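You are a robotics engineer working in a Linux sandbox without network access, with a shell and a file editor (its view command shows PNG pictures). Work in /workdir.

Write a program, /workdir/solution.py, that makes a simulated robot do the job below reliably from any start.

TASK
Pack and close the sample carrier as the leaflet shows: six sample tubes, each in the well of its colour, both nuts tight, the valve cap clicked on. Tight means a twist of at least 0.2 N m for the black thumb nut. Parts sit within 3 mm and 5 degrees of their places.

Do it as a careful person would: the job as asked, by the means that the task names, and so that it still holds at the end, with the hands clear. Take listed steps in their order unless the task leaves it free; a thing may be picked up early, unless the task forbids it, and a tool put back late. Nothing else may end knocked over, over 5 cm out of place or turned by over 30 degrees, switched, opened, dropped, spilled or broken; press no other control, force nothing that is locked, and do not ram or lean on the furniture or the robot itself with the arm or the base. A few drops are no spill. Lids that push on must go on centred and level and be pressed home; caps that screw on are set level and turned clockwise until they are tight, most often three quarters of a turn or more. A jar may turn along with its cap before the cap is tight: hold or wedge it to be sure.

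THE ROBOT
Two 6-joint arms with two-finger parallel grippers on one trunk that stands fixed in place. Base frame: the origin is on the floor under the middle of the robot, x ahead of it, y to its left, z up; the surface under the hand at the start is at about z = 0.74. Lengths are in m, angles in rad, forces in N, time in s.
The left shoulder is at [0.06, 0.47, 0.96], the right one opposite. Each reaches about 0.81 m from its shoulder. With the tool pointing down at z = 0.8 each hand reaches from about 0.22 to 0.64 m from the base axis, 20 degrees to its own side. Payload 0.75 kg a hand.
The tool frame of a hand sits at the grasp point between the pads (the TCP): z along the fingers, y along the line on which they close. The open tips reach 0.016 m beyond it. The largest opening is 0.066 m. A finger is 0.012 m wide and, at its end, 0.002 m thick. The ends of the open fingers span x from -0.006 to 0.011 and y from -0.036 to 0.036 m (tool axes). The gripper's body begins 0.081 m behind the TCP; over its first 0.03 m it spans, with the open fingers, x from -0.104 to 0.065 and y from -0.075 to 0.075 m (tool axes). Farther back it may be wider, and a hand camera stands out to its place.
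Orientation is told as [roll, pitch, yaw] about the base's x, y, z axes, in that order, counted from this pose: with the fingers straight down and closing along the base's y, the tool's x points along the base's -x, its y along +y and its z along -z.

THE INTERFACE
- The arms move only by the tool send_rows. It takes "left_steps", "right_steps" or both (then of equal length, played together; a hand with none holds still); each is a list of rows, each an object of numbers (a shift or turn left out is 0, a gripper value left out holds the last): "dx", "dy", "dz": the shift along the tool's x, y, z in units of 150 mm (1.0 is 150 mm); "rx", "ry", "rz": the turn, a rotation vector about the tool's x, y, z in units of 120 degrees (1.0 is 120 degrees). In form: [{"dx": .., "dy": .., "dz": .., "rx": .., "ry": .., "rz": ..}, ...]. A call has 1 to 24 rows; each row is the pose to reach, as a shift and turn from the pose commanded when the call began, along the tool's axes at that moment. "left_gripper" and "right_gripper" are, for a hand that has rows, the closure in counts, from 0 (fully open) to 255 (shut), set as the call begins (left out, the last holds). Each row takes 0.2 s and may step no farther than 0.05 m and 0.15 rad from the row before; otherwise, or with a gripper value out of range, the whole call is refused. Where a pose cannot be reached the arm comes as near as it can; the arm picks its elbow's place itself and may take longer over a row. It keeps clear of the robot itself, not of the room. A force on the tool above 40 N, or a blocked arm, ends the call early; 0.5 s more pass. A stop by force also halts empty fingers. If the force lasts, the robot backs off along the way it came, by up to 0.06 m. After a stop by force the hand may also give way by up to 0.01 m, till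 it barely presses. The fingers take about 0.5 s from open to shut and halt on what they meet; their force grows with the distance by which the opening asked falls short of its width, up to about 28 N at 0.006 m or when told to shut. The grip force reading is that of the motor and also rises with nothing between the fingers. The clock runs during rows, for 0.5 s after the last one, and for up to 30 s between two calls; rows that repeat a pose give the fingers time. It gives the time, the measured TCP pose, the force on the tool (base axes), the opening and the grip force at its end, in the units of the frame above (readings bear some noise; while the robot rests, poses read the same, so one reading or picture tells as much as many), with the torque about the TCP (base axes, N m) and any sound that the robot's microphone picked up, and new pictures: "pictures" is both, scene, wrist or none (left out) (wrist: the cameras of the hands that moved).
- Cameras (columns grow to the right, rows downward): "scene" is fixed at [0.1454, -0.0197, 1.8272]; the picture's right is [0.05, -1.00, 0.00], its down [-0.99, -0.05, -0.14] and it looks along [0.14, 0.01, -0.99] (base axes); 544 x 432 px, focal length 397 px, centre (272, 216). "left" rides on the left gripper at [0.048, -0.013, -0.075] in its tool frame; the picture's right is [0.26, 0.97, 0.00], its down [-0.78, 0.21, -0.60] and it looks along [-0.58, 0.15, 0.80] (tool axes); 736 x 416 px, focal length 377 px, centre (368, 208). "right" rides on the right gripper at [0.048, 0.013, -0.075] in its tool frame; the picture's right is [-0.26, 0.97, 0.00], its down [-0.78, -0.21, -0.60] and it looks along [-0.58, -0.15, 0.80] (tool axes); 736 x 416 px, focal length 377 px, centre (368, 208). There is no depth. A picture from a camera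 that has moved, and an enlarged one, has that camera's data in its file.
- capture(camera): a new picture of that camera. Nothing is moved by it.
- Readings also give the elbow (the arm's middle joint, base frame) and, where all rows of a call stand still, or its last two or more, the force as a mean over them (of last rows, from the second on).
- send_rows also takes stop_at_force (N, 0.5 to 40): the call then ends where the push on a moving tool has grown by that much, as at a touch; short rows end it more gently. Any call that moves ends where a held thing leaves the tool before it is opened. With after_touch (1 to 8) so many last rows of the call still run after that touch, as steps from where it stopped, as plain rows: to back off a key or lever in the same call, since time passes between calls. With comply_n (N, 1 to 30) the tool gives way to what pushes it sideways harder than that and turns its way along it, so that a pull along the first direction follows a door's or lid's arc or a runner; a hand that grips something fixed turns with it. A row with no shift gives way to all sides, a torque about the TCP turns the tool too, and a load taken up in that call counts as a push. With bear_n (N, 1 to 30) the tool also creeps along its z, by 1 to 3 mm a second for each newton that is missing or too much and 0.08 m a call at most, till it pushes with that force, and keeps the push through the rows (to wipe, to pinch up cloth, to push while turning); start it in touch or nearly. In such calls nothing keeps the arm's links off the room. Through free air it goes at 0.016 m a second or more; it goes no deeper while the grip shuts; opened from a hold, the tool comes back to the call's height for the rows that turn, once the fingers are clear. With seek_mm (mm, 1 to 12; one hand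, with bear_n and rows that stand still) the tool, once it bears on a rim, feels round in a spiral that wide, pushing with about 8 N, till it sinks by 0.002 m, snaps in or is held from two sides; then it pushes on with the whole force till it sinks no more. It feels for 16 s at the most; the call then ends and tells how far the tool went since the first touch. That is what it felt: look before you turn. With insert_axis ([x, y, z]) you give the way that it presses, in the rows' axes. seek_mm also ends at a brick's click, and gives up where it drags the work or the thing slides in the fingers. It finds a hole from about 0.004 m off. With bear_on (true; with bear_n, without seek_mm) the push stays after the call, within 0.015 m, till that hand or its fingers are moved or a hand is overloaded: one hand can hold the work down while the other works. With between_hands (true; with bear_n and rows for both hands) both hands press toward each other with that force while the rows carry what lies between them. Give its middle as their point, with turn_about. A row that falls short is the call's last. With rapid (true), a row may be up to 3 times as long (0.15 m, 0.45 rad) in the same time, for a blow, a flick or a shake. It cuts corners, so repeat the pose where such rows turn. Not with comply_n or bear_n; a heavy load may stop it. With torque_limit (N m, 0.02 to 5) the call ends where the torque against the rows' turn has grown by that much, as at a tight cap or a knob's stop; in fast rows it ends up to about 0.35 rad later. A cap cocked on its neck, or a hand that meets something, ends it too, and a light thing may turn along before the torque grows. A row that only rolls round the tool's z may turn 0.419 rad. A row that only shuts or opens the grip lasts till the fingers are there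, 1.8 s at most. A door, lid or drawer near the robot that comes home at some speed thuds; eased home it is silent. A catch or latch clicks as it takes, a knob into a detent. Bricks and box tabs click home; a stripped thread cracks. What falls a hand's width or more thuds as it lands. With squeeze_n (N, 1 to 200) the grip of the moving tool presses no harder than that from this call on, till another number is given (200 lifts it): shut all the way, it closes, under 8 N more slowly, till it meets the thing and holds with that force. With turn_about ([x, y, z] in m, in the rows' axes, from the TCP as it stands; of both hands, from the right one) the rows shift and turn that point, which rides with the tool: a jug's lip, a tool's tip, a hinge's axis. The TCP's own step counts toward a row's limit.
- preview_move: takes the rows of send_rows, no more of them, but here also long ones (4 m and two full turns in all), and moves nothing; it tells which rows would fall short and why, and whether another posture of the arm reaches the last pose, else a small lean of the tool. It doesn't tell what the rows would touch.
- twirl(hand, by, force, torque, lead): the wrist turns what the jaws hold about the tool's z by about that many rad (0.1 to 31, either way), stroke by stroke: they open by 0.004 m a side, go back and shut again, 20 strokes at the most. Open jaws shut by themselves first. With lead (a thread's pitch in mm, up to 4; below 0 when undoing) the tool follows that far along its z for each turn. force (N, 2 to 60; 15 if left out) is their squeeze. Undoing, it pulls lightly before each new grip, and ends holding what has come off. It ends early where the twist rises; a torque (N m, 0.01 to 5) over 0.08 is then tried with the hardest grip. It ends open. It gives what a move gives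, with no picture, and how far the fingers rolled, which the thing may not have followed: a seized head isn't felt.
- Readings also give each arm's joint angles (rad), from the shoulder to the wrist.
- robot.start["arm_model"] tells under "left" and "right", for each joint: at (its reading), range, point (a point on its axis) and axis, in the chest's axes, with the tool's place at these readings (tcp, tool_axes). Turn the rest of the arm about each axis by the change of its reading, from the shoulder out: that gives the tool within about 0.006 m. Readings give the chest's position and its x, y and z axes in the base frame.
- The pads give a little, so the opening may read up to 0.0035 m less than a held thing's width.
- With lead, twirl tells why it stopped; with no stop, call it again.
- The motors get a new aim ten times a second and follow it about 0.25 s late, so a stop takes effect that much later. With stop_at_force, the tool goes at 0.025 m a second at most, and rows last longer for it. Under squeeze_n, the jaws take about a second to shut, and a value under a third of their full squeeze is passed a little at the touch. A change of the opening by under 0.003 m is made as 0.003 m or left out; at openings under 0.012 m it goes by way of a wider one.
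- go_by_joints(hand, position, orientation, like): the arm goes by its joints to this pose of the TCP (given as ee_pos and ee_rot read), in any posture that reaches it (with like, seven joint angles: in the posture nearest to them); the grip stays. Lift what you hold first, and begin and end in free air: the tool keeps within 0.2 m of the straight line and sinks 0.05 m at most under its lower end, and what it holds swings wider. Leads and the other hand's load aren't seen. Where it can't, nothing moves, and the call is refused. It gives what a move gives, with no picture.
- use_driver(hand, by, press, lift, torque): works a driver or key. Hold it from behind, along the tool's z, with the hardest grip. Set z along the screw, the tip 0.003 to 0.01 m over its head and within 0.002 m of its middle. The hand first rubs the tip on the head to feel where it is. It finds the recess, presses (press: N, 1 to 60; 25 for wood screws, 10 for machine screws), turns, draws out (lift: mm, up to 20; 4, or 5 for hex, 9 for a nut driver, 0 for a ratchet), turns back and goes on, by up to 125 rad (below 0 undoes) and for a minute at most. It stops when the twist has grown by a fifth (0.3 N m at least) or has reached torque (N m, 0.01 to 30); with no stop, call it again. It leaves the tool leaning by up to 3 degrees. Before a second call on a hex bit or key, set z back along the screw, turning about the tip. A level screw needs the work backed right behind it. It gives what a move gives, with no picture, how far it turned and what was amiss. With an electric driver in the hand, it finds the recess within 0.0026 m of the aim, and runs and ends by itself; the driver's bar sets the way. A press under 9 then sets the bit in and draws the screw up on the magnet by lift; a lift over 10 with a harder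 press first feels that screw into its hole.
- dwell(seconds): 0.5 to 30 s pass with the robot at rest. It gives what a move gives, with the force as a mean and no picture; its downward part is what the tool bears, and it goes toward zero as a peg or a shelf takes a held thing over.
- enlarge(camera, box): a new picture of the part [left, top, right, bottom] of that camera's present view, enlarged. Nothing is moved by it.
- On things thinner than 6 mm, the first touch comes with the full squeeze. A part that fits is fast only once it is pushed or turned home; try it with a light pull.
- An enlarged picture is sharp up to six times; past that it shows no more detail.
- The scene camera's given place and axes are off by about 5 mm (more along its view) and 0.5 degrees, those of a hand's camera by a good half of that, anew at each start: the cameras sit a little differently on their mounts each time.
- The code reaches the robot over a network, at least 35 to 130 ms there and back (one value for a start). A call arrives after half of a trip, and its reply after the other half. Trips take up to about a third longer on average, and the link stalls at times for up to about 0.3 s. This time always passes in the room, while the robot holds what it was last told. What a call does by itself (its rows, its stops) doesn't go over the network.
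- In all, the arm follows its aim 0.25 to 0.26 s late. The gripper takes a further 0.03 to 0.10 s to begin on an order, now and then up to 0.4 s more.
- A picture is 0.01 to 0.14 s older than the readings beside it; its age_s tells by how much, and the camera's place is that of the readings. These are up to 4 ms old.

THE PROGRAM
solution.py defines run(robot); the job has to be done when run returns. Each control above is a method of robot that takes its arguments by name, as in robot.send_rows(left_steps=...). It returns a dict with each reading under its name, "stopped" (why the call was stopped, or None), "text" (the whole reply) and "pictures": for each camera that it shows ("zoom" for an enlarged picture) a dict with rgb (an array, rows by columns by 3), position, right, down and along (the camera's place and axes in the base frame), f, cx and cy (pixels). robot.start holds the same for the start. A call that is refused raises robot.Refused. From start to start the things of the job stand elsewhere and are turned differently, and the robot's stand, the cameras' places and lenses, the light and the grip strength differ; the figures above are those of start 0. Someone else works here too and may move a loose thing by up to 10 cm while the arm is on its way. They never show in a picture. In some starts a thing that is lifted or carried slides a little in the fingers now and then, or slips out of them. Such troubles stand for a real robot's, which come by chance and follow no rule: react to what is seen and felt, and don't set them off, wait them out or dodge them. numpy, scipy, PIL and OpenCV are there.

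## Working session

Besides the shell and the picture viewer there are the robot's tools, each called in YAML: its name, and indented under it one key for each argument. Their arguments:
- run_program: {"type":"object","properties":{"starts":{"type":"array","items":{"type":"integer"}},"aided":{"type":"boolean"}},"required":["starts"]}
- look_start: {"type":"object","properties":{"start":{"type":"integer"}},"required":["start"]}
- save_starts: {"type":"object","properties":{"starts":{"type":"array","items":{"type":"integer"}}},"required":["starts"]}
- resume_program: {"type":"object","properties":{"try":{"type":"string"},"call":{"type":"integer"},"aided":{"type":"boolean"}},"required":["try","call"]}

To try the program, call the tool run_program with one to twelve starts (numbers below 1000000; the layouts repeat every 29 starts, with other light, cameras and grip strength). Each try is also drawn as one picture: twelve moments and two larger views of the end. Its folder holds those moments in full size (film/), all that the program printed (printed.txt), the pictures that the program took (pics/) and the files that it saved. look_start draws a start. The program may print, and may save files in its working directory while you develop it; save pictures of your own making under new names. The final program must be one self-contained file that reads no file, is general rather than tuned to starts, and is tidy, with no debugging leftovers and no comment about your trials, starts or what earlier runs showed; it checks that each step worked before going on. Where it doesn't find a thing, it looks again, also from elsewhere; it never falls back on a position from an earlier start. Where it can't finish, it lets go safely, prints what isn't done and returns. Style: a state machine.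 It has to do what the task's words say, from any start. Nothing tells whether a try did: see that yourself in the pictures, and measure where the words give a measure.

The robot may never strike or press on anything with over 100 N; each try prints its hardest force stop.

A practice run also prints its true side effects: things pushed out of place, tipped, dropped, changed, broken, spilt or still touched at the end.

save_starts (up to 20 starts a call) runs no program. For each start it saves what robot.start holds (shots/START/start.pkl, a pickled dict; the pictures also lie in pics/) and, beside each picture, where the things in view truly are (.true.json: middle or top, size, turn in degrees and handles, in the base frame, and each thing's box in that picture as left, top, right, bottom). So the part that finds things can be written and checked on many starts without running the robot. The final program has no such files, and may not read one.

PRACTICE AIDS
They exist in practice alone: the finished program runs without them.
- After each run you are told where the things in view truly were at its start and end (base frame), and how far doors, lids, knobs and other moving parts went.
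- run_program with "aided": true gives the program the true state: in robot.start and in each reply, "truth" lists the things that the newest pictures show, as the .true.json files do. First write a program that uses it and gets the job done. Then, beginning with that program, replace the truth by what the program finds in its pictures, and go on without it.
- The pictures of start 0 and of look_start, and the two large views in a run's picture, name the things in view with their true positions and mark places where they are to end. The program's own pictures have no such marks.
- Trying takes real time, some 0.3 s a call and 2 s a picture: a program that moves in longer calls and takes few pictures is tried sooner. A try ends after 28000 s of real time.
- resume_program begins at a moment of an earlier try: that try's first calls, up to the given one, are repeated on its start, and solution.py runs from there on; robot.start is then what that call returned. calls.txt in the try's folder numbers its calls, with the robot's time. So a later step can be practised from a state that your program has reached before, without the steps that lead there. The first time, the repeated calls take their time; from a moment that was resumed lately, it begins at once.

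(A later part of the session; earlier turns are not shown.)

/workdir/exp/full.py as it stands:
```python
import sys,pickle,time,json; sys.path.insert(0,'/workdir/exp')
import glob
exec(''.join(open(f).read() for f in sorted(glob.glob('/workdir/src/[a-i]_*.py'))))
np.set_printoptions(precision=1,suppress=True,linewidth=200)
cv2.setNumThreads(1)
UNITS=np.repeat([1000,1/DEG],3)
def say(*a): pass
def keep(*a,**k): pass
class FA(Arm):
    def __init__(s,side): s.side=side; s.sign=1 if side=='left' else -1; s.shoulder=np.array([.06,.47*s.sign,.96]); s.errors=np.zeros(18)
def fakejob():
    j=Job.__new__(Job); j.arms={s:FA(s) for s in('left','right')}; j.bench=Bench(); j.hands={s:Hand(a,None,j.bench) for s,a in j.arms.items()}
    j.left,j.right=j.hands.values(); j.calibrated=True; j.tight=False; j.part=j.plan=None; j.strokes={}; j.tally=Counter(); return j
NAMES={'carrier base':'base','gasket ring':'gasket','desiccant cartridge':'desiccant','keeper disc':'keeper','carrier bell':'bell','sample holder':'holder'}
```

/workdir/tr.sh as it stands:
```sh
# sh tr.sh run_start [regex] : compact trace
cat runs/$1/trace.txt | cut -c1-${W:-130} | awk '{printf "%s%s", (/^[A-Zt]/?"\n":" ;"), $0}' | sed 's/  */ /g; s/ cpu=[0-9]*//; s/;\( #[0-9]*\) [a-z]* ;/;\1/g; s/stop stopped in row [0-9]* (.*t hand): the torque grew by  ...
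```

```bash
cd /workdir; cat src/i_job.py
```

```text
# ---------------------------------------------------------------- the job

class State(Enum):
    FIND_BASE = auto()
    CALIBRATE = auto()
    SURVEY = auto()
    CHOOSE = auto()
    SHIFT = auto()
    PICK = auto()
    SEAT = auto()
    PRESS_GASKET = auto()
    SET_NUT = auto()
    RUN_DOWN = auto()
    TOW = auto()
    TIGHTEN = auto()
    CLICK_CAP = auto()
    CHECK = auto()
    RECOVER = auto()
    DONE = auto()


SURVEY_ROWS = ((0.0, 1.07), (-0.08, 1.03), (0.09, 1.03))
RING_COLOURS = np.array([(200, 30, 30), (230, 200, 30), (30, 140, 50), (30, 70, 200), (230, 230, 230), (240, 130, 20)])
TIGHT = 0.21
MOST_SETBACKS, MOST_ALIKE = 12, 2


class Job:
    """The state machine: each state is the method of its name, which gives the next state."""

    def __init__(self, robot):
        link = Link(robot)
        self.arms = {side: Arm(link, side) for side in ('left', 'right')}
        self.eyes, self.bench = Eyes(link, self.arms), Bench()
        self.hands = {side: Hand(arm, self.eyes, self.bench) for side, arm in self.arms.items()}
        self.left, self.right = self.hands.values()
        self.calibrated = self.tight = False
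        self.part = self.plan = None
        self.strokes = {}
        self.tally = Counter()

    def run(self, state=State.FIND_BASE):
        try:
            while state is not State.DONE:
                entered(self, state)  # dev
                try:
                    state = getattr(self, state.name.lower())()
                except Setback as setback:
                    print(f'Setback in {state.name}: {setback}')
                    self.tally.update(['setbacks', str(setback)])
                    if self.tally['setbacks'] > MOST_SETBACKS or self.tally[str(setback)] > MOST_ALIKE:
                        raise GiveUp('too many setbacks')
                    state = State.RECOVER
        except GiveUp as reason:
            print('Giving up:', reason)
        self.finish()

    def finish(self):
        for hand in self.hands.values():
            try:
                self.empty(hand)
            except Setback as setback:
                print(f'The {hand.arm.side} hand could not withdraw: {setback}')
        undone = [f'the {part.name} is not packed' for part in self.bench.unpacked] + ['the nuts are not tight'] * (not self.tight)
        print('Not done: ' + ', '.join(undone) if undone else 'The carrier is packed and closed.')

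    def tried(self, what):
        self.tally[what] += 1
        return self.tally[what]

    def working(self, arm):
        """The hand of that arm, with the other one out of its way."""
        for hand in self.hands.values():
            if hand.arm is not arm:
                hand.park()
        return self.hands[arm.side]

    def empty(self, hand):
        """Frees the hand, sets down what it holds (a wide part where it came from) and parks it."""
        hand.come_free()
        if hand.part:
            part, held = hand.part, hand.held
            goals = [part.pose]
            if part.radius < 0.04:
                goals = [upright(spot, heading) for spot in free_spots(self.bench, part) for heading in HEADINGS]
            costs = [Site(self.bench, part, goal, part.width + RELEASE_BY).cost(hand.arm, goal @ inv(held), 0.05) for goal in goals]
            goal = goals[np.argmin(costs)] if min(costs, default=np.inf) < np.inf else part.pose
            hand.put_down(goal @ inv(held), goal)
        hand.park()

    # ------------------------------------------------------------ learning where things are

    def find_base(self):
        for hand in self.hands.values():
            hand.arm.jump(hand.rest)
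        self.eyes.sights.clear()
        base, views = self.bench.base, []
        for aside, height in SURVEY_ROWS:
            views += self.left.survey(aside - 0.15, height)
            worth, pose = Survey(views).seek(base, MARKS['base'], base.shape)
            say('base', worth, pose is not None and (pose[:2, 3] * 1000, yaw_of(pose) / DEG))  # dev
            if worth > 0.5:
                self.bench.set_base(pose)
                return State.CALIBRATE
        raise GiveUp('the base was not found')

    def calibrate(self):
        base, likeness = self.bench.base.pose, np.zeros((6, 6))
        rims = WELLS[:, None] + Z * 0.0334 + 0.016 * spokes(np.arange(24) * 15 * DEG)
        for arm, count in ((self.left.arm, 10), (self.right.arm, 6)):
            seen = 0
            for pose in viewpoints(arm, carry(base, Z * BLOCK_TOP), count):
                arm.swing(pose)
                view, wells = self.eyes.sight(arm, base, 0.045 if seen < 3 else 0.012)
                if wells is not None:
                    seen += 1
                    colours = np.median(sample(view.rgb, view.pixels(carry(wells, rims))), 1)
                    likeness += unit(RING_COLOURS) @ unit(colours).T
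                    if seen in (1, 2, 3, 6):
                        base = self.eyes.calibrate(base)[0]
            arm.swing(self.hands[arm.side].rest)
            if seen < count - 2:
                raise Setback(f'the {arm.side} camera saw too little of the wells')
            base, misfits = self.eyes.calibrate(base)
        say('misfits', misfits.mean(), misfits.max(), base[:2, 3] * 1000, yaw_of(base) / DEG)  # dev
        if np.median(misfits) > 2.5:
            raise Setback('the sights of the wells disagree')
        for colour, well in zip(COLOURS, linear_sum_assignment(-likeness)[1]):
            self.bench[f'{colour} tube'].station = WELLS[well]
        self.bench.set_base(base)
        self.bench.leaflet = base[0, 3] + 0.13
        self.calibrated = True
        return State.SURVEY

    def survey(self):
        """Looks over the table, and again from elsewhere while something does not show well."""
        views = []
        for aside, height in SURVEY_ROWS:
            for hand in self.hands.values():
                views += hand.survey(aside, height)
                hand.arm.swing(hand.rest)
            worths = self.find_things(Survey(views))
            say('survey', {name: round(float(worth), 2) for name, worth in worths.items() if worth < 0.75}, audit(self))  # dev
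            if min(worths.values()) > 0.58:
                break
        if worths['base'] < 0.45:
            raise GiveUp('the base was not found again')
        return State.CHOOSE

    def find_things(self, survey):
        """Notes the poses of all loose things; gives how well those show that are still needed."""
        bench, base, worths = self.bench, self.bench.base, {}
        worths['base'], pose = survey.seek(base, MARKS['base'][2:], plate_shape)
        if pose is not None:
            pose = spun(pose, np.pi * round(wrapped(yaw_of(base.pose) - yaw_of(pose)) / np.pi))
            if abs(carry(pose, STUDS) - carry(base.pose, STUDS)).max() > 0.003:
                bench.set_base(pose)
        for part in (base, *bench.packed):
            survey.account_for(part)

        def foot(place):
            if part.name == 'gasket':
                return 0.01 * (survey.share(place, 0.008, ring(10, 20, 30, 40), 'grey blue dark') > 0.1)
            racked = part.is_tube and bench['holder'].pose is not None
            return 0.004 * (racked and clearance(place[None], bench['holder'].posts_at(bench['holder'].pose)) < -0.005)

        for name, marks in MARKS.items():
            part = bench[name]
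            if part is not base and not part.packed:
                worth, pose = survey.seek(part, marks, part.shape, foot)
                part.pose = pose if worth > 0.45 else None
                if part.seat:
                    worths[name] = worth
                if part.pose is not None:
                    survey.account_for(part)
        if bench.front is None:
            bench.front = survey.table_front(bench.posts()[:, 0].min())
        gasket = bench['gasket']
        if not gasket.packed and gasket.pose is not None and gasket.place[2] > TABLE + 0.005:
            bench['gasket rest'].pose = shift(*gasket.place[:2], TABLE)
        return worths

    # ------------------------------------------------------------ deciding what comes next

    def choose(self):
        bench = self.bench
        first, second = bench.nuts
        if first.packed and first.proud > 0.002 and not second.packed:
            return State.RUN_DOWN
        if second.packed and not self.tight:
            return State.TIGHTEN
        if not bench.unpacked:
            return State.DONE
        part = bench.unpacked[0]
        if part is first:
            self.assign_nuts()
        elif part is second and not self.plan_strokes(second):
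            return State.TOW
        due = [other for other in bench.unpacked if other is part or other.is_tube and part.is_tube]
        self.plan = self.plan_fetching(due) or self.plan_next(due)
        say('plan', self.plan and (self.plan.packs, self.plan.arm.side, round(tilt_of(self.plan.take @ DOWN) / DEG), round(self.plan.cost, 1)))  # dev
        if self.plan:
            self.part = self.plan.part
            return State.PICK if self.plan.packs else State.SHIFT
        for self.part in (lost for lost in due if lost.pose is None and lost.handled and self.tried((lost, 'lost')) < 3):
            return State.PRESS_GASKET if self.part.name == 'gasket' else State.CHECK
        raise Setback(f'the {part.name} was not found' if part.pose is None else f'no hand can get at the {part.name}')

    def behind_base(self, part):
        return part.pose is not None and part.place[0] > self.bench.base.place[0] + 0.03

    def plan_next(self, due):
        """An easy plan for one of the parts that are due, those behind the base first; else the least hard one."""
        plans = []
        for part in sorted((part for part in due if part.pose is not None),
                           key=lambda part: (not self.behind_base(part), -part.place[1])):
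            plans.append(self.plan_for(part))
            if plans[-1] and plans[-1].cost < 3.5:
                break
        return cheapest(plans)

    def plan_fetching(self, due):
        """A plan to bring forward a later part from behind the base before the packing shuts it in, or None."""
        bench, arms = self.bench, self.arms.values()
        for part in bench.unpacked:
            if part not in due and not part.is_tube and part.radius < 0.04 and self.behind_base(part) and not lies(part.pose):
                later = cost_in_its_turn(bench, arms, part)
                plan = later > 2 and plan_setting_aside(bench, arms, part)
                if plan and plan.cost < max(3, min(later, 6)):
                    return plan
        return None

    def assign_nuts(self):
        """The nut and the stud nearer to the left arm come first."""
        bench, shoulder = self.bench, self.left.arm.shoulder
        poses = sorted((nut.pose for nut in bench.nuts), key=lambda pose: 9 if pose is None else flat(pose[:3, 3] - shoulder))
        studs = sorted(STUDS, key=lambda stud: flat(carry(bench.base.pose, stud) - shoulder))
        for nut, pose, stud in zip(bench.nuts, poses, studs):
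            nut.pose, nut.station = pose, stud

    def plan_strokes(self, nut):
        home = nut.home(self.bench.base.pose)
        self.strokes[nut] = cheapest(plan_strokes(self.bench, arm, nut, home) for arm in self.arms.values())
        say('strokes', self.strokes[nut] and (self.strokes[nut].arm.side, np.array([self.strokes[nut].lean, self.strokes[nut].arc]) / DEG))  # dev
        return self.strokes[nut]

    def plan_for(self, part):
        """The plan to pack the part, or first to stand it up or hand it over by way of the table; None if there is none."""
        bench, arms = self.bench, list(self.arms.values())
        here, spots = part.pose, free_spots(bench, part)
        if lies(here):
            return cheapest(plan_righting(bench, arm, part, spot) for arm in arms for spot in spots[:3])
        part.proud = 0.0
        goal, packers = part.release(bench.base.pose), arms if part in bench.nuts else arms[:1]
        best = cheapest(plan_move(bench, arm, part, goal) for arm in packers)
        if best:
            best.packs = True
        for spot in spots:
            if best and best.cost < (2.5 if best.packs else 5):
                break
            there = upright(spot, yaw_of(here))
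            over = cheapest(plan_move(bench, arm, part, there) for arm in arms)
            part.pose = there
            onward = over and cheapest(plan_move(bench, arm, part, goal) for arm in packers)
            part.pose = here
            if onward:
                over.cost = max(over.cost, onward.cost) + 0.7
                best = cheapest([best, over])
        return best

    # ------------------------------------------------------------ moving parts

    def shift(self):
        if self.tried(self.part) > 8:
            raise GiveUp(f'the {self.part.name} cannot be brought within reach')
        hand = self.working(self.plan.arm)
        hand.pick(self.part, self.plan.take)
        hand.put_down(self.plan.put, self.plan.goal)
        return State.CHOOSE

    @property
    def watchers(self):
        """The big parts hide their places from the hand that holds them."""
        return [self.right] if self.part.name in ('gasket', 'bell') else []

    def pick(self):
        hand = self.working(self.plan.arm)
        for watcher in self.watchers:
            hand.park()
            watcher.watch(self.bench.base.place + Z * 0.03)
        hand.pick(self.part, self.plan.take)
        return State.SET_NUT if self.part in self.bench.nuts else State.CLICK_CAP if self.part.name == 'valve cap' else State.SEAT

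    def seat(self):
        self.left.seat(self.plan.put, self.watchers)
        self.left.let_go(self.part.home(self.bench.base.pose))
        return State.PRESS_GASKET if self.part.name == 'gasket' else State.CHECK

    def press_gasket(self):
        """Pushes the gasket down if it hangs on the block's edge; one that lies on top is taken up anew."""
        hand, base, gasket = self.working(self.left.arm), self.bench.base, self.part
        for presses_left in range(8, -1, -1):
            pose = hand.see_gasket()
            if pose is None:
                raise Setback('the gasket is not at its place')
            gasket.pose, gasket.packed = base.pose @ pose, pose[2, 3] + GASKET_WALL * tilt_of(pose) < PLATE_TOP + 0.005
            if gasket.packed or flat(pose[:3, 3]) > 0.0035 and presses_left < 8 or not presses_left:
                break
            tool, gap = plan_gasket_press(self.bench, hand.arm, bearing(-gasket.pose[:3, 2]))
            if tool is None:
                break
            hand.press(tool, gap)
        if gasket.packed:
            gasket.pose = gasket.home(base.pose)
        elif self.tried(gasket) > 4:
            raise GiveUp('the gasket does not go onto its seat')
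        return State.CHOOSE

    def check(self):
        """Looks whether the part sits at its place; one that is stuck above it is taken up anew."""
        part, hand, base = self.part, self.left, self.bench.base.pose
        pose = None
        if part.pose is not None:
            pose = (*self.watchers, hand)[0].see_packed(part)
        if not part.is_home(pose, base):
            middle = carry(part.home(base), Z * part.height / 2)
            self.working(hand.arm).face(middle, hand.arm.heading_to(middle), 10 * DEG, middle[2] + 0.13)
            pose = hand.see_packed(part)
        part.packed = part.is_home(pose, base)
        part.pose = part.home(base) if part.packed else pose
        if pose is None:
            raise Setback(f'the {part.name} is not at its place')
        if not part.packed and self.tried(part) > 8:
            raise GiveUp(f'the {part.name} does not stay at its place')
        return State.CHOOSE

    # ------------------------------------------------------------ closing the carrier

    def set_nut(self):
        hand = self.hands[self.plan.arm.side]
        hand.set_on_stud(self.plan.put)
        hand.let_go(shift(*hand.carried[:2, 3], self.part.home(self.bench.base.pose)[2, 3]))
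        self.part.packed = True
        return State.CHOOSE

    def screw(self, nut, torque, most):
        strokes = self.strokes.get(nut) or self.plan_strokes(nut)
        if not strokes:
            raise GiveUp(f'no hand can turn the {nut.name}')
        return self.working(strokes.arm).screw(nut, strokes, torque, most)

    def run_down(self):
        """The first nut stays a turn short of tight, so that the bell is drawn down level."""
        nut = self.bench.nuts[0]
        if self.screw(nut, TIGHT, 2 * np.pi * (nut.proud - 0.0012) / PITCH)[1]:
            nut.proud -= 0.001
        return State.CHOOSE

    def tow(self):
        """Drags the carrier nearer by its first nut, once the way is clear."""
        bench, arms = self.bench, self.arms.values()
        tow = plan_tow(bench, self.left.arm, arms, bench.nuts[0])
        if not tow or self.tried('tows') > 6:
            raise GiveUp('the second stud is out of reach')
        if tow.in_the_way:
            self.part = tow.in_the_way[0]
            self.plan = plan_setting_aside(bench, arms, self.part, tow.swept)
            if not self.plan:
                raise GiveUp(f'the {self.part.name} is in the way')
            return State.SHIFT
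        self.strokes.clear()
        self.working(tow.arm).tow(bench.nuts[0], tow.path)
        self.left.park()
        return State.SURVEY

    def tighten(self):
        """Turns both nuts down and then harder, until neither gives to the torque that is asked."""
        nuts = self.bench.nuts[::-1]
        for bout in range(5):
            turns = [self.screw(nut, TIGHT, 2 * np.pi * (nut.proud / PITCH + 2)) for nut in nuts]
            say('bout', turns)  # dev
            if bout and all(reached and turned < 20 * DEG for turned, reached in turns):
                self.tight = True
                self.follow_nuts()
                return State.CHOOSE
            for nut in nuts:
                self.screw(nut, 1.3 * TIGHT, 90 * DEG)
        raise Setback('the nuts do not come tight')

    def follow_nuts(self):
        """The carrier shifts a little under the strokes; its nuts tell where it is now."""
        first, second = self.bench.nuts
        yaw = bearing(first.place - second.place) - bearing(first.station)
        self.bench.set_base(upright((first.place + second.place) / 2, yaw))

    def click_cap(self):
        hand, cap = self.left, self.part
        clicks = hand.arm.link.clicks
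        hand.click_on(self.plan.put)
        hand.let_go(shift(*hand.carried[:2, 3], cap.home(self.bench.base.pose)[2, 3]))
        tool = pressing(self.bench, hand.arm, cap, [upright(cap.place + Z * cap.height, heading) for heading in HEADINGS], 0)
        for load in (1.5, 2.5, 3.0):
            if hand.arm.link.clicks == clicks and tool is not None:
                hand.press(tool, 0, load)
        if hand.arm.link.clicks == clicks:
            raise GiveUp('the valve cap does not click')
        return State.CHECK

    def recover(self):
        if not self.calibrated:
            return State.FIND_BASE
        for hand in self.hands.values():
            self.empty(hand)
        return State.SURVEY


def run(robot):
    Job(robot).run()
```

```bash
cd /workdir; cat src/g_hand.py
```

```text
# ---------------------------------------------------------------- handling parts

STANDING = np.array([4 * MM, 4 * MM, 1 * MM, 0.3 * DEG, 0.3 * DEG, 3 * DEG])
BASE_SLACK = np.array([2 * MM, 2 * MM, 1 * MM, 0.25 * DEG, 0.25 * DEG, 1 * DEG])
HELD = np.array([1 * MM, 1 * MM, 1 * MM, 2 * DEG, 2 * DEG, 2 * DEG])
SHAKEN = np.array([2 * MM, 2 * MM, 2 * MM, 6 * DEG, 6 * DEG, 6 * DEG])
SEATED = np.array([2 * MM, 2 * MM, 2 * MM, 1 * DEG, 1 * DEG, 1 * DEG])
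NUT_GAP, PITCH = 0.035, 1 * MM


class Hand:
    """An arm at work, with the part that it holds."""

    def __init__(self, arm, eyes, bench):
        self.arm, self.eyes, self.bench = arm, eyes, bench
        self.part = self.held = None
        self.rest = shift(*arm.shoulder + [0.17, 0, 0.05]) @ pointing(0)

    @property
    def carried(self):
        return self.arm.pose @ self.held

    def look(self, points=None):
        return self.eyes.look(self.arm, points)

    def raised(self, pose, height):
        """The pose lifted to that height, and drawn toward the shoulder if it is out of reach there."""
        pose = shift(z=max(height - pose[2, 3], 0)) @ pose
        inward = -5 * MM * spokes(self.arm.heading_to(pose[:3, 3]))
        for _ in range(16):
            if self.arm.joints(pose)[2] > JOINT_LOW[2] - 0.05:
                break
            pose = shift(*inward) @ pose
        return pose

    def travel(self, pose):
        """Up, across and down to the pose, over all that stands between."""
        arm, top = self.arm, TABLE + 0.125
        if self.bench.base.pose is not None:
            posts = np.r_[self.bench.posts(self.part), PLATFORM]
            track = np.linspace(arm.goal[:2, 3], pose[:2, 3], 20)
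            apart = np.linalg.norm(track[:, None] - posts[:, :2], axis=2).min(0) - posts[:, 2]
            reach = 0.09 + min(flat(track[-1] - track[0]), 0.1) + (self.part.radius if self.part else 0)
            top = posts[apart < reach, 4].max(initial=TABLE + 0.03)
        bulk = hand_points(arm.gap)
        if self.part:
            bulk = np.r_[bulk, self.part.bounds(self.held, 0)]
        height = top + 0.025 - min((bulk @ end[2, :3]).min() for end in (arm.goal, pose))
        if arm.goal[2, 3] < height - 0.003:
            arm.line(self.raised(arm.goal, height), pace=0.03)
        arm.swing(self.raised(pose, height))
        if pose[2, 3] < height - 0.003:
            arm.line(pose, pace=0.025)

    def park(self):
        if flat(self.arm.goal[:3, 3] - self.rest[:3, 3]) > 0.03:
            self.travel(self.rest)

    def face(self, target, heading, lean, height):
        """Takes the camera to where it sees the target, as near to the wished pose as the arm can."""
        arm = self.arm
        tries = [(abs(turned) + 2 * abs(leant) + 4 * lifted, gaze(arm, target, heading + turned, lean + leant, height + lifted))
                 for turned in np.arange(-6, 6) * 30 * DEG for leant in np.arange(-2, 4) * 10 * DEG for lifted in (0, 0.04)]
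        foot = np.array([[target[0] - 0.01, target[1], TABLE + 0.02]])
        tries = [(cost + 4 * crosses(foot, (pose @ arm.lens())[:3, 3], PLATFORM)[0], pose) for cost, pose in tries
                 if arm.margin(pose) > 0.03 and pose[0, 3] < max(target[0], 0.4) + 0.02]
        if not tries:
            raise Setback(f'the {arm.side} hand cannot look there')
        arm.grip(FULL_GAP, rows=1)
        self.travel(min(tries, key=by_score)[1])

    def watch(self, target):
        """Looks at the target from the side, out of the other arm's way."""
        self.face(target, self.arm.heading_to(target) + 15 * DEG * self.arm.sign, 35 * DEG, target[2] + 0.17)

    def survey(self, aside, height):
        """Views along the hand's half of the table, shifted aside."""
        self.arm.grip(FULL_GAP, rows=1)
        views = []
        for pose in survey_poses(self.arm, aside, height):
            self.arm.swing(pose)
            views.append(self.look())
            keep('survey', views[-1], cam=self.arm.side)  # dev
        mark_tints(views)
        return views

    def locate(self, part, window):
        """Finds a part on the table anew in the hand's camera."""
        view = self.look(part.bounds(part.pose, window + 0.005))
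        guess = sought(view, part.shape, part.pose, Z * part.height / 2, window)
        fit = refine([view], part.shape, guess, (STANDING.reshape(2, 3) @ abs(guess[:3, :3])).ravel())
        keep('locate', view, name=part.name, fit=fit.pose, guess=part.pose)  # dev
        say('locate', (fit.pose - part.pose)[:3, 3] * 1000, fit.support, fit.count)  # dev
        if fit.refutes(0.3):
            part.missed_at.append(part.pose)
            raise Setback(f'the {part.name} is not where it was seen')
        part.pose = fit.pose if 4 * DEG < tilt_of(guess) < 30 * DEG else levelled(fit.pose)

    def pick(self, part, take):
        arm, relative = self.arm, inv(part.pose) @ take
        self.face(part.middle, yaw_of(take @ DOWN), 5 * DEG, max(0.885, TABLE + 2 * part.radius + part.height / 2))
        self.locate(part, 0.012)
        arm.grip(part.width + OPEN_BY, rows=1)
        hover = 0.008 + (2 * part.radius if lies(part.pose) else part.height - part.tips)
        self.travel(shift(z=hover) @ part.pose @ relative)
        rough = part.pose
        self.locate(part, 0.003)
        if part.radius > 0.05:
            part.pose = rough
        take = part.pose @ relative
        part.handled = True
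        arm.line(take, pace=0.006)
        if np.linalg.norm(arm.miss(Z * PAD)) > 2 * MM:
            arm.trim += 0.7 * (arm.joints(take) - arm.q)
            arm.settle(take, [Z * PAD], 1.5 * MM)
        before = arm.pose
        gap = arm.grip(0, rows=5, squeeze_n=8 if part.name == 'gasket' else 200)
        say('gap', gap * 1000, err(arm))  # dev
        if not part.width - 0.006 < gap < part.width + 0.004:
            raise Setback(f'the {part.name} was not gripped')
        self.part, self.held = part, inv(before) @ part.pose
        self.held[1, 3] = inv(relative)[1, 3]
        arm.load = part.mass
        arm.line(shift(z=0.03) @ arm.goal, pace=0.008)

    def study_hold(self, views):
        """Measures how the part sits in the fingers; it may have slid down or swung."""
        shape, guess, grip = self.part.shape, self.carried, carry(self.arm.pose, Z * PAD)
        pivot, starts = carry(inv(guess), grip), [shift(z=-slid * MM) @ guess for slid in (0, 3, 6, 9)]
        if 3 * DEG < tilt_of(guess) < 60 * DEG:
            starts.insert(1, shift(*grip) @ turn(np.cross(guess[:3, 2], Z)) @ shift(*-grip) @ guess)
        fit = likeliest([refine(views, shape, start, HELD, pivot=pivot) for start in starts]
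                        + [refine(views, shape, start, SHAKEN, (6, 4, 3, 2, 1.2, 0.7, 0.5), pivot) for start in starts[:2]])
        [keep('hold', view, name=self.part.name, fit=fit.pose, guess=guess) for view in views]  # dev
        say('hold', untwist(inv(guess) @ fit.pose) * UNITS, fit.support, fit.count)  # dev
        self.held = inv(self.arm.pose) @ fit.pose

    def aim(self, near, goal):
        """The tool pose close to near that brings the held part to the goal."""
        pose = near @ self.held
        tool = turn(np.cross(pose[:3, 2], goal[:3, 2])) @ near
        if self.part.name == 'bell':
            tool = turn(Z * wrapped(yaw_of(goal) - yaw_of(pose), np.pi)) @ tool
        return shift(*goal[:3, 3] - (tool @ self.held)[:3, 3]) @ tool

    def let_go(self, pose):
        arm, part = self.arm, self.part
        arm.grip(arm.gap + RELEASE_BY + 0.002, rows=3)
        part.pose, self.part, arm.load = pose, None, 0.0
        arm.line(shift(z=0.03) @ arm.goal, pace=0.01)

    def put_down(self, put, goal):
        arm = self.arm
        self.travel(shift(z=0.03) @ self.aim(put, goal))
        self.study_hold([self.look(self.part.bounds(self.carried, 0.012))])
        put = self.aim(put, goal)
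        arm.line(shift(z=0.008) @ put, pace=0.008)
        arm.line(shift(z=-0.002 - arm.miss(0 * Z)[2]) @ put, pace=0.003)
        say('put down', (self.carried - goal)[:3, 3] * 1000)  # dev
        self.let_go(shift(z=goal[2, 3] - self.carried[2, 3]) @ levelled(self.carried))

    def come_free(self):
        """After a setback: notes a lost part, opens empty fingers and rises clear."""
        arm = self.arm
        if self.part and arm.gap < self.part.width - 0.006:
            self.part, arm.load = None, 0.0
        if not self.part and 0.003 < arm.gap < 0.04:
            arm.grip(arm.gap + 0.008, rows=3)
        if arm.astray or arm.pose[2, 3] < TABLE + 0.2:
            arm.back_off(0.04)

    # ------------------------------------------------------------ parts that drop into the base

    def see_base(self, watcher):
        """A picture of the base with the held part over it, and the base's pose as it shows there."""
        base = self.bench.base
        view = watcher.look(np.r_[around(base.place, 0.075 if watcher is self else 0.12, 0, 0.035),
                                  self.part.bounds(self.carried, 0.005)])
        clear = view.hidden.copy()
        for hull in self.part.hulls(self.carried, 3 * MM):
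            view.hide(hull)
        for part in self.bench.packed:
            for hull in part.hulls(part.pose) if part.name != 'gasket' else ():
                view.hide(hull)
        fit = refine([view], base.shape, base.pose, BASE_SLACK, (3, 2, 1.2, 0.7, 0.5))
        keep('base', view, name='base', fit=fit.pose, guess=base.pose, hidden=view.hidden > 0)  # dev
        say('base', watcher.arm.side, untwist(inv(base.pose) @ fit.pose) * UNITS, fit.support, fit.count)  # dev
        view.hidden = clear
        return view, fit

    def line_up(self, put, watchers):
        """Measures the held part against the base; gives the tool's pose for its release."""
        sights = [self.see_base(watcher) for watcher in (*watchers, self)]
        if sights[0][1].refutes(0.2):
            raise Setback('the base is not where it was seen')
        base = sights[0][1].pose
        for view, fit in sights:
            view.pose = base @ inv(fit.pose) @ view.pose
        self.study_hold([view for view, _ in sights])
        self.bench.set_base(base)
        return self.aim(put, self.part.release(base))

    def enter(self, tool):
        """Lowers the held part past a rim, rubbing it round there if it is stopped; gives whether it went in."""
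        arm, foot = self.arm, self.held[:3, 3]
        arm.line(tool, pace=0.002)
        say('entering', arm.miss(foot) * 1000)  # dev
        if arm.miss(foot)[2] > 0.003:
            arm.line(*[shift(*spokes(angle) * (0.5 + angle / 12) * MM) @ spun(tool, np.sin(1.5 * angle) * DEG, carry(tool, foot))
                       for angle in np.arange(17) * 45 * DEG], tool)
            say('rubbed', arm.miss(foot) * 1000)  # dev
        return arm.miss(foot)[2] < 0.0035

    def seat(self, put, watchers):
        arm, part, base = self.arm, self.part, self.bench.base
        depth = part.entry - (part.release(base.pose)[2, 3] - TABLE)
        put = self.aim(put, part.release(base.pose))
        self.travel(shift(z=depth + 0.012) @ put)
        for _ in range(5):
            put = self.line_up(put, watchers)
            feet = carry(self.held, STUDS if part.name == 'bell' else [0 * Z])
            arm.settle(shift(z=depth + 0.0025) @ put, feet, part.play)
            if part.name == 'gasket':
                return arm.line(shift(z=-0.004) @ put, pace=0.002)
            if self.enter(shift(z=depth - 0.006) @ put):
                arm.line(shift(z=-0.003) @ put, pace=0.004)
                say('home', arm.miss(self.held[:3, 3]) * 1000)  # dev
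                if arm.miss(self.held[:3, 3])[2] < 0.006:
                    return None
            arm.line(shift(z=depth + 0.012) @ put, pace=0.008)
        raise Setback(f'the {part.name} does not go in')

    def see_packed(self, part):
        """The part's pose as the camera shows it at its place on the base, or stuck above that; None if it does not."""
        home = part.home(self.bench.base.pose)
        view, top = self.look(part.bounds(home, 0.012)), Z * part.tips * (part.name != 'bell')
        shape = flange_shape if part.name == 'bell' else self.bench.shape_among_packed(part)
        starts = [home] + [sought(view, shape, shift(z=rise * MM) @ home, top, 0.008) for rise in (0, 6, 12)]
        fit = likeliest([refine([view], shape, start, SEATED, (3, 2, 1.2, 0.7, 0.5), top) for start in starts])
        keep('check', view, name=part.name, fit=fit.pose, guess=home)  # dev
        say('CHECK', untwist(inv(home) @ fit.pose) * UNITS, fit.support, fit.count)  # dev
        return fit.pose if fit.support > 0.33 else None

    def see_gasket(self):
        """The gasket's pose in the base's frame, or None if it is not round the block or on it."""
        base = self.bench.base
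        self.face(base.place + Z * 0.025, self.arm.heading_to(base.place), 10 * DEG, TABLE + 0.17)
        view = self.look(around(base.place, 0.09, 0, 0.05))
        seen = refine([view], base.shape, base.pose, BASE_SLACK, (3, 2, 1.2, 0.7, 0.5)).pose
        guesses = [shift(z=PLATE_TOP), shift(z=BLOCK_TOP)] + [
            shift(*Z * (PLATE_TOP + rise) - aside * high) @ turn(np.cross(high, Z) * rise / GASKET_WALL)
            for rise, aside in ((0.008, 0), (0.012, 0.004), (0.014, 0.012)) for high in spokes(np.arange(8) * 45 * DEG)]
        fit = max((refine([view], gasket_round_block(guess), seen @ guess, 2 * HELD, (4, 3, 2, 1.2, 0.7)) for guess in guesses),
                  key=by_support)
        keep('check', view, name='gasket', fit=fit.pose)  # dev
        say('gasket', (inv(seen) @ fit.pose)[:3, 3] * 1000, tilt_of(inv(seen) @ fit.pose) / DEG, bearing(-fit.pose[:3, 2]) / DEG, fit.support, fit.count)  # dev
        return inv(seen) @ fit.pose if fit.support > 0.35 else None

    def press(self, tool, gap, load=0.0):
        """Pushes down with the fingertips a little past the tool pose; load is the weight to add."""
        arm = self.arm
        arm.grip(gap, rows=1)
        self.travel(shift(z=0.025) @ tool)
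        arm.settle(shift(z=0.017) @ tool, [Z * TIP], 1.2 * MM)
        arm.line(shift(z=-0.006) @ tool, pace=0.003)
        if load:
            arm.load = -load
            arm.line(arm.goal, arm.goal)
            arm.load = 0.0
        say('pressed', gap, tilt_of(tool @ DOWN) / DEG, err(arm))  # dev
        arm.line(shift(z=0.03) @ tool)

    # ------------------------------------------------------------ nuts and valve cap

    def see_carrier(self, view, nut):
        """The closed carrier's pose as it shows round the nut's stud."""
        base = self.bench.base
        start = sought(view, carrier_shape, base.pose, nut.station + Z * 0.022, 0.007)
        fit = max((refine([view], carrier_shape, guess, BASE_SLACK, (3, 2, 1.2, 0.7, 0.5)) for guess in (base.pose, start)),
                  key=by_support)
        keep('carrier', view, name='carrier', fit=fit.pose)  # dev
        say('carrier', untwist(inv(base.pose) @ fit.pose) * UNITS, fit.support, fit.count)  # dev
        if fit.support < 0.15:
            raise Setback('the carrier is not where it was seen')
        return fit.pose

    def look_past_held(self, points):
        """Studies the hold, and gives the view with the held part blanked out."""
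        view = self.look(np.r_[points, self.part.bounds(self.carried, 0.005)])
        self.study_hold([view])
        for hull in self.part.hulls(self.carried):
            view.hide(hull)
        return view

    def set_on_stud(self, put):
        arm, nut = self.arm, self.part
        nut.proud = 0.0
        goal = nut.home(self.bench.base.pose)
        for _ in range(4):
            self.travel(shift(z=0.035) @ self.aim(put, goal))
            view = self.look_past_held(around(goal[:3, 3], 0.04, 0.014, 0.01))
            guess = nut.home(self.see_carrier(view, nut))
            stud = refine([view], stud_shape, guess, [MM, MM, 0.1 * MM, 0.001, 0.001, 0.001], (1.2, 0.7, 0.5, 0.3))
            say('stud', (stud.pose - guess)[:3, 3] * 1000, stud.support)  # dev
            goal = shift(*stud.pose[:2, 3], goal[2, 3])
            put = self.aim(put, goal)
            arm.settle(shift(z=0.0115) @ put, [self.held[:3, 3]], nut.play)
            arm.line(shift(z=0.002) @ put, pace=0.002)
            say('on', (self.carried - goal)[:3, 3] * 1000)  # dev
            if self.carried[2, 3] - goal[2, 3] < 0.0075:
                nut.proud = 0.0057
                return
        raise Setback(f'the {nut.name} does not go onto its stud')

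    def see_nut(self, nut):
        """Finds a nut on its stud; gives how far above the flange it shows."""
        view = self.look(around(nut.place, 0.04, 0.014, 0.02))
        fit = refine([view], nut.shape, sought(view, nut.shape, nut.pose, Z * 0.01, 0.01), STANDING)
        keep('nut', view, name=nut.name, fit=fit.pose)  # dev
        if fit.support < 0.4:
            raise Setback(f'the {nut.name} is not on its stud')
        say('nut', (fit.pose - nut.pose)[:3, 3] * 1000, fit.support)  # dev
        nut.pose = shift(*fit.pose[:2, 3], nut.place[2])
        for hull in nut.hulls(fit.pose):
            view.hide(hull)
        carrier = self.see_carrier(view, nut)
        seat, middle = carrier @ shift(*nut.station + Z * nut.seat), carry(fit.pose, Z * 0.01)
        (aside, nearer), _, _, _ = np.linalg.lstsq(np.c_[Z, view.eye - middle], middle - carry(seat, Z * 0.01), rcond=None)
        say('proud', aside * 1000, nut.proud * 1000)  # dev
        return aside

    def screw(self, nut, strokes, torque, most):
        """Turns the nut clockwise by at most that angle; gives the angle and whether the torque was reached."""
        arm, turned = self.arm, 0.0
        arm.grip(NUT_GAP, rows=1, squeeze_n=200)
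        self.travel(shift(z=0.03) @ tool_on(nut, nut.place, strokes.heading, strokes.lean))
        self.see_nut(nut)
        top = tool_on(nut, nut.place - 2.5 * MM * Z, strokes.heading, strokes.lean)
        arm.line(top, pace=0.006)
        while turned < most:
            shares = np.r_[0, 0, np.linspace(0, 1, 9 if nut.proud > 0 else 17), 1]
            try:
                arm.send(arm.aims_for([arm.joints(spun(top, -strokes.arc * share, nut.place)) for share in shares]),
                         0, torque_limit=torque)
            except Stopped as stop:
                turned += wrapped(yaw_of(top @ inv(arm.pose)))
                say('stop', str(stop)[:60], turned / DEG, arm.gap * 1000)  # dev
                arm.grip(NUT_GAP, rows=3)
                arm.back_off(0.03)
                return turned, 'torque' in str(stop)
            turned += strokes.arc
            slipped = arm.gap < nut.width - 0.004
            sunk = min(nut.proud, PITCH * strokes.arc / (2 * np.pi))
            aside = 0 if slipped else carry(inv(arm.pose), nut.place + Z * 0.008)[1]
            nut.proud -= sunk
            nut.pose = shift(*-0.5 * aside * arm.pose[:2, 1], -sunk) @ nut.pose
            top = tool_on(nut, nut.place - 2.5 * MM * Z, strokes.heading, strokes.lean)
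            shares = np.r_[1, np.linspace(1, 0, 9), 0]
            arm.send(arm.aims_for([arm.joints(spun(top, -strokes.arc * share, nut.place)) for share in shares]), NUT_GAP)
            if slipped:
                say('slipped', turned / DEG)  # dev
                break
        arm.line(shift(z=0.03) @ arm.goal, pace=0.01)
        return turned, False

    def tow(self, nut, path):
        """Drags the carrier by the nut; the soft arm trails, so it is sent on by what it falls short."""
        arm = self.arm
        arm.grip(NUT_GAP, rows=1, squeeze_n=200)
        self.travel(shift(z=0.033) @ path[0])
        before = nut.place.copy()
        self.see_nut(nut)
        path = [shift(*nut.place - before) @ pose for pose in path]
        arm.line(path[0], pace=0.006)
        arm.grip(0)
        arm.line(*path[1:], pace=0.008)
        arm.line(shift(*np.clip(-arm.miss(0 * Z)[:2], -0.03, 0.03)) @ arm.goal, pace=0.005)
        say('towed', (arm.pose - path[-1])[:3, 3] * 1000, arm.gap * 1000)  # dev
        arm.line(shift(z=path[-1][2, 3] - arm.pose[2, 3]) @ arm.pose, pace=0.008)
        arm.grip(NUT_GAP + 0.003)
        arm.line(shift(z=0.04) @ arm.goal, pace=0.01)
        self.bench.set_base(path[-1] @ inv(path[0]) @ self.bench.base.pose)

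    def click_on(self, put):
        """Pushes the held cap onto the valve's stem, harder and harder until it is heard to click."""
        arm, cap, bell = self.arm, self.part, self.bench['bell']
        goal = cap.home(self.bench.base.pose)
        for _ in range(4):
            self.travel(shift(z=0.035) @ self.aim(put, goal))
            view = self.look_past_held(around(goal[:3, 3], 0.025, 0.025, 0.01))
            start = sought(view, knob_shape, bell.pose, Z * 0.111, 0.007)
            knob = refine([view], knob_shape, start, [4 * MM, 4 * MM, 0.3 * MM, 0.001, 0.001, 0.001])
            keep('knob', view, name='knob', fit=knob.pose)  # dev
            say('knob', (knob.pose - bell.pose)[:3, 3] * 1000, knob.support, knob.count)  # dev
            goal = shift(*carry(knob.pose, Z * 0.111))
            put = self.aim(put, goal)
            arm.settle(shift(z=0.0125) @ put, [self.held[:3, 3]], cap.play)
            clicks = arm.link.clicks
            arm.line(put, pace=0.002)
            say('on', (self.carried - goal)[:3, 3] * 1000)  # dev
            if self.carried[2, 3] - goal[2, 3] < 0.007:
                for load in (1.0, 1.5, 2.0, 2.5):
                    if arm.link.clicks == clicks:
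                        arm.load = -load
                        arm.line(put, put)
                        say('push', load, (self.carried - goal)[:3, 3] * 1000, arm.link.clicks - clicks)  # dev
                arm.load = 0.0
                return arm.line(put)
        raise Setback('the valve cap does not go onto its stem')
```

```bash
cd /workdir/exp; python3 show.py 218 "tag in ('carrier','nut')" 3 12; cd ..; W=1500 sh tr.sh 032_start218 'TIGHTEN' | head -20
```

```text
40
TIGHTEN second nut t=1058 call=569 ; #198 nut [-0.1 0. -0.1] 0.92 ; #199 carrier [-0.1 -0.1 0.1 0.1 -0. 0.2] 0.89 58 ; proud 5.58 5.70 ; TQ 16.48 24.10 ; #232 nut [-0.5 0.1 0.3] 0.85 ; #233 carrier [-3.4 2.9 -0.1 -0. 0. -0.5] 0.11 57
Setback in TIGHTEN: the carrier is not where it was seen
TIGHTEN second nut t=1884 call=891 ; #254 nut [ 0. -0.1 -0.4] 0.81 ; #255 carrier [ 0.1 -0.4 0.6 0.1 0.1 0.2] 0.91 52 ; proud -0.60 0.00 ; TQ 11.11 24.10 ; #280 nut [-3.8 -0.5 0.1] 0.82 ; #281 carrier [-3.3 -0.2 0.1 0. -0. 0.9] 0.08 58
Setback in TIGHTEN: the carrier is not where it was seen
TIGHTEN second nut t=2264 call=1078 ; #302 nut [ 0.2 -0.4 -0.2] 0.80 ; #303 carrier [-0.2 -0.6 0.8 0.2 0.1 0.2] 0.94 53 ; proud -0.68 0.00 ; TQ 8.48 24.10 ; #324 nut [-5.1 -0.7 0.2] 0.84 ; #325 carrier [-1.1 4.4 0.1 0. -0. -0. ] 0.05 66
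Setback in TIGHTEN: the carrier is not where it was seen
```

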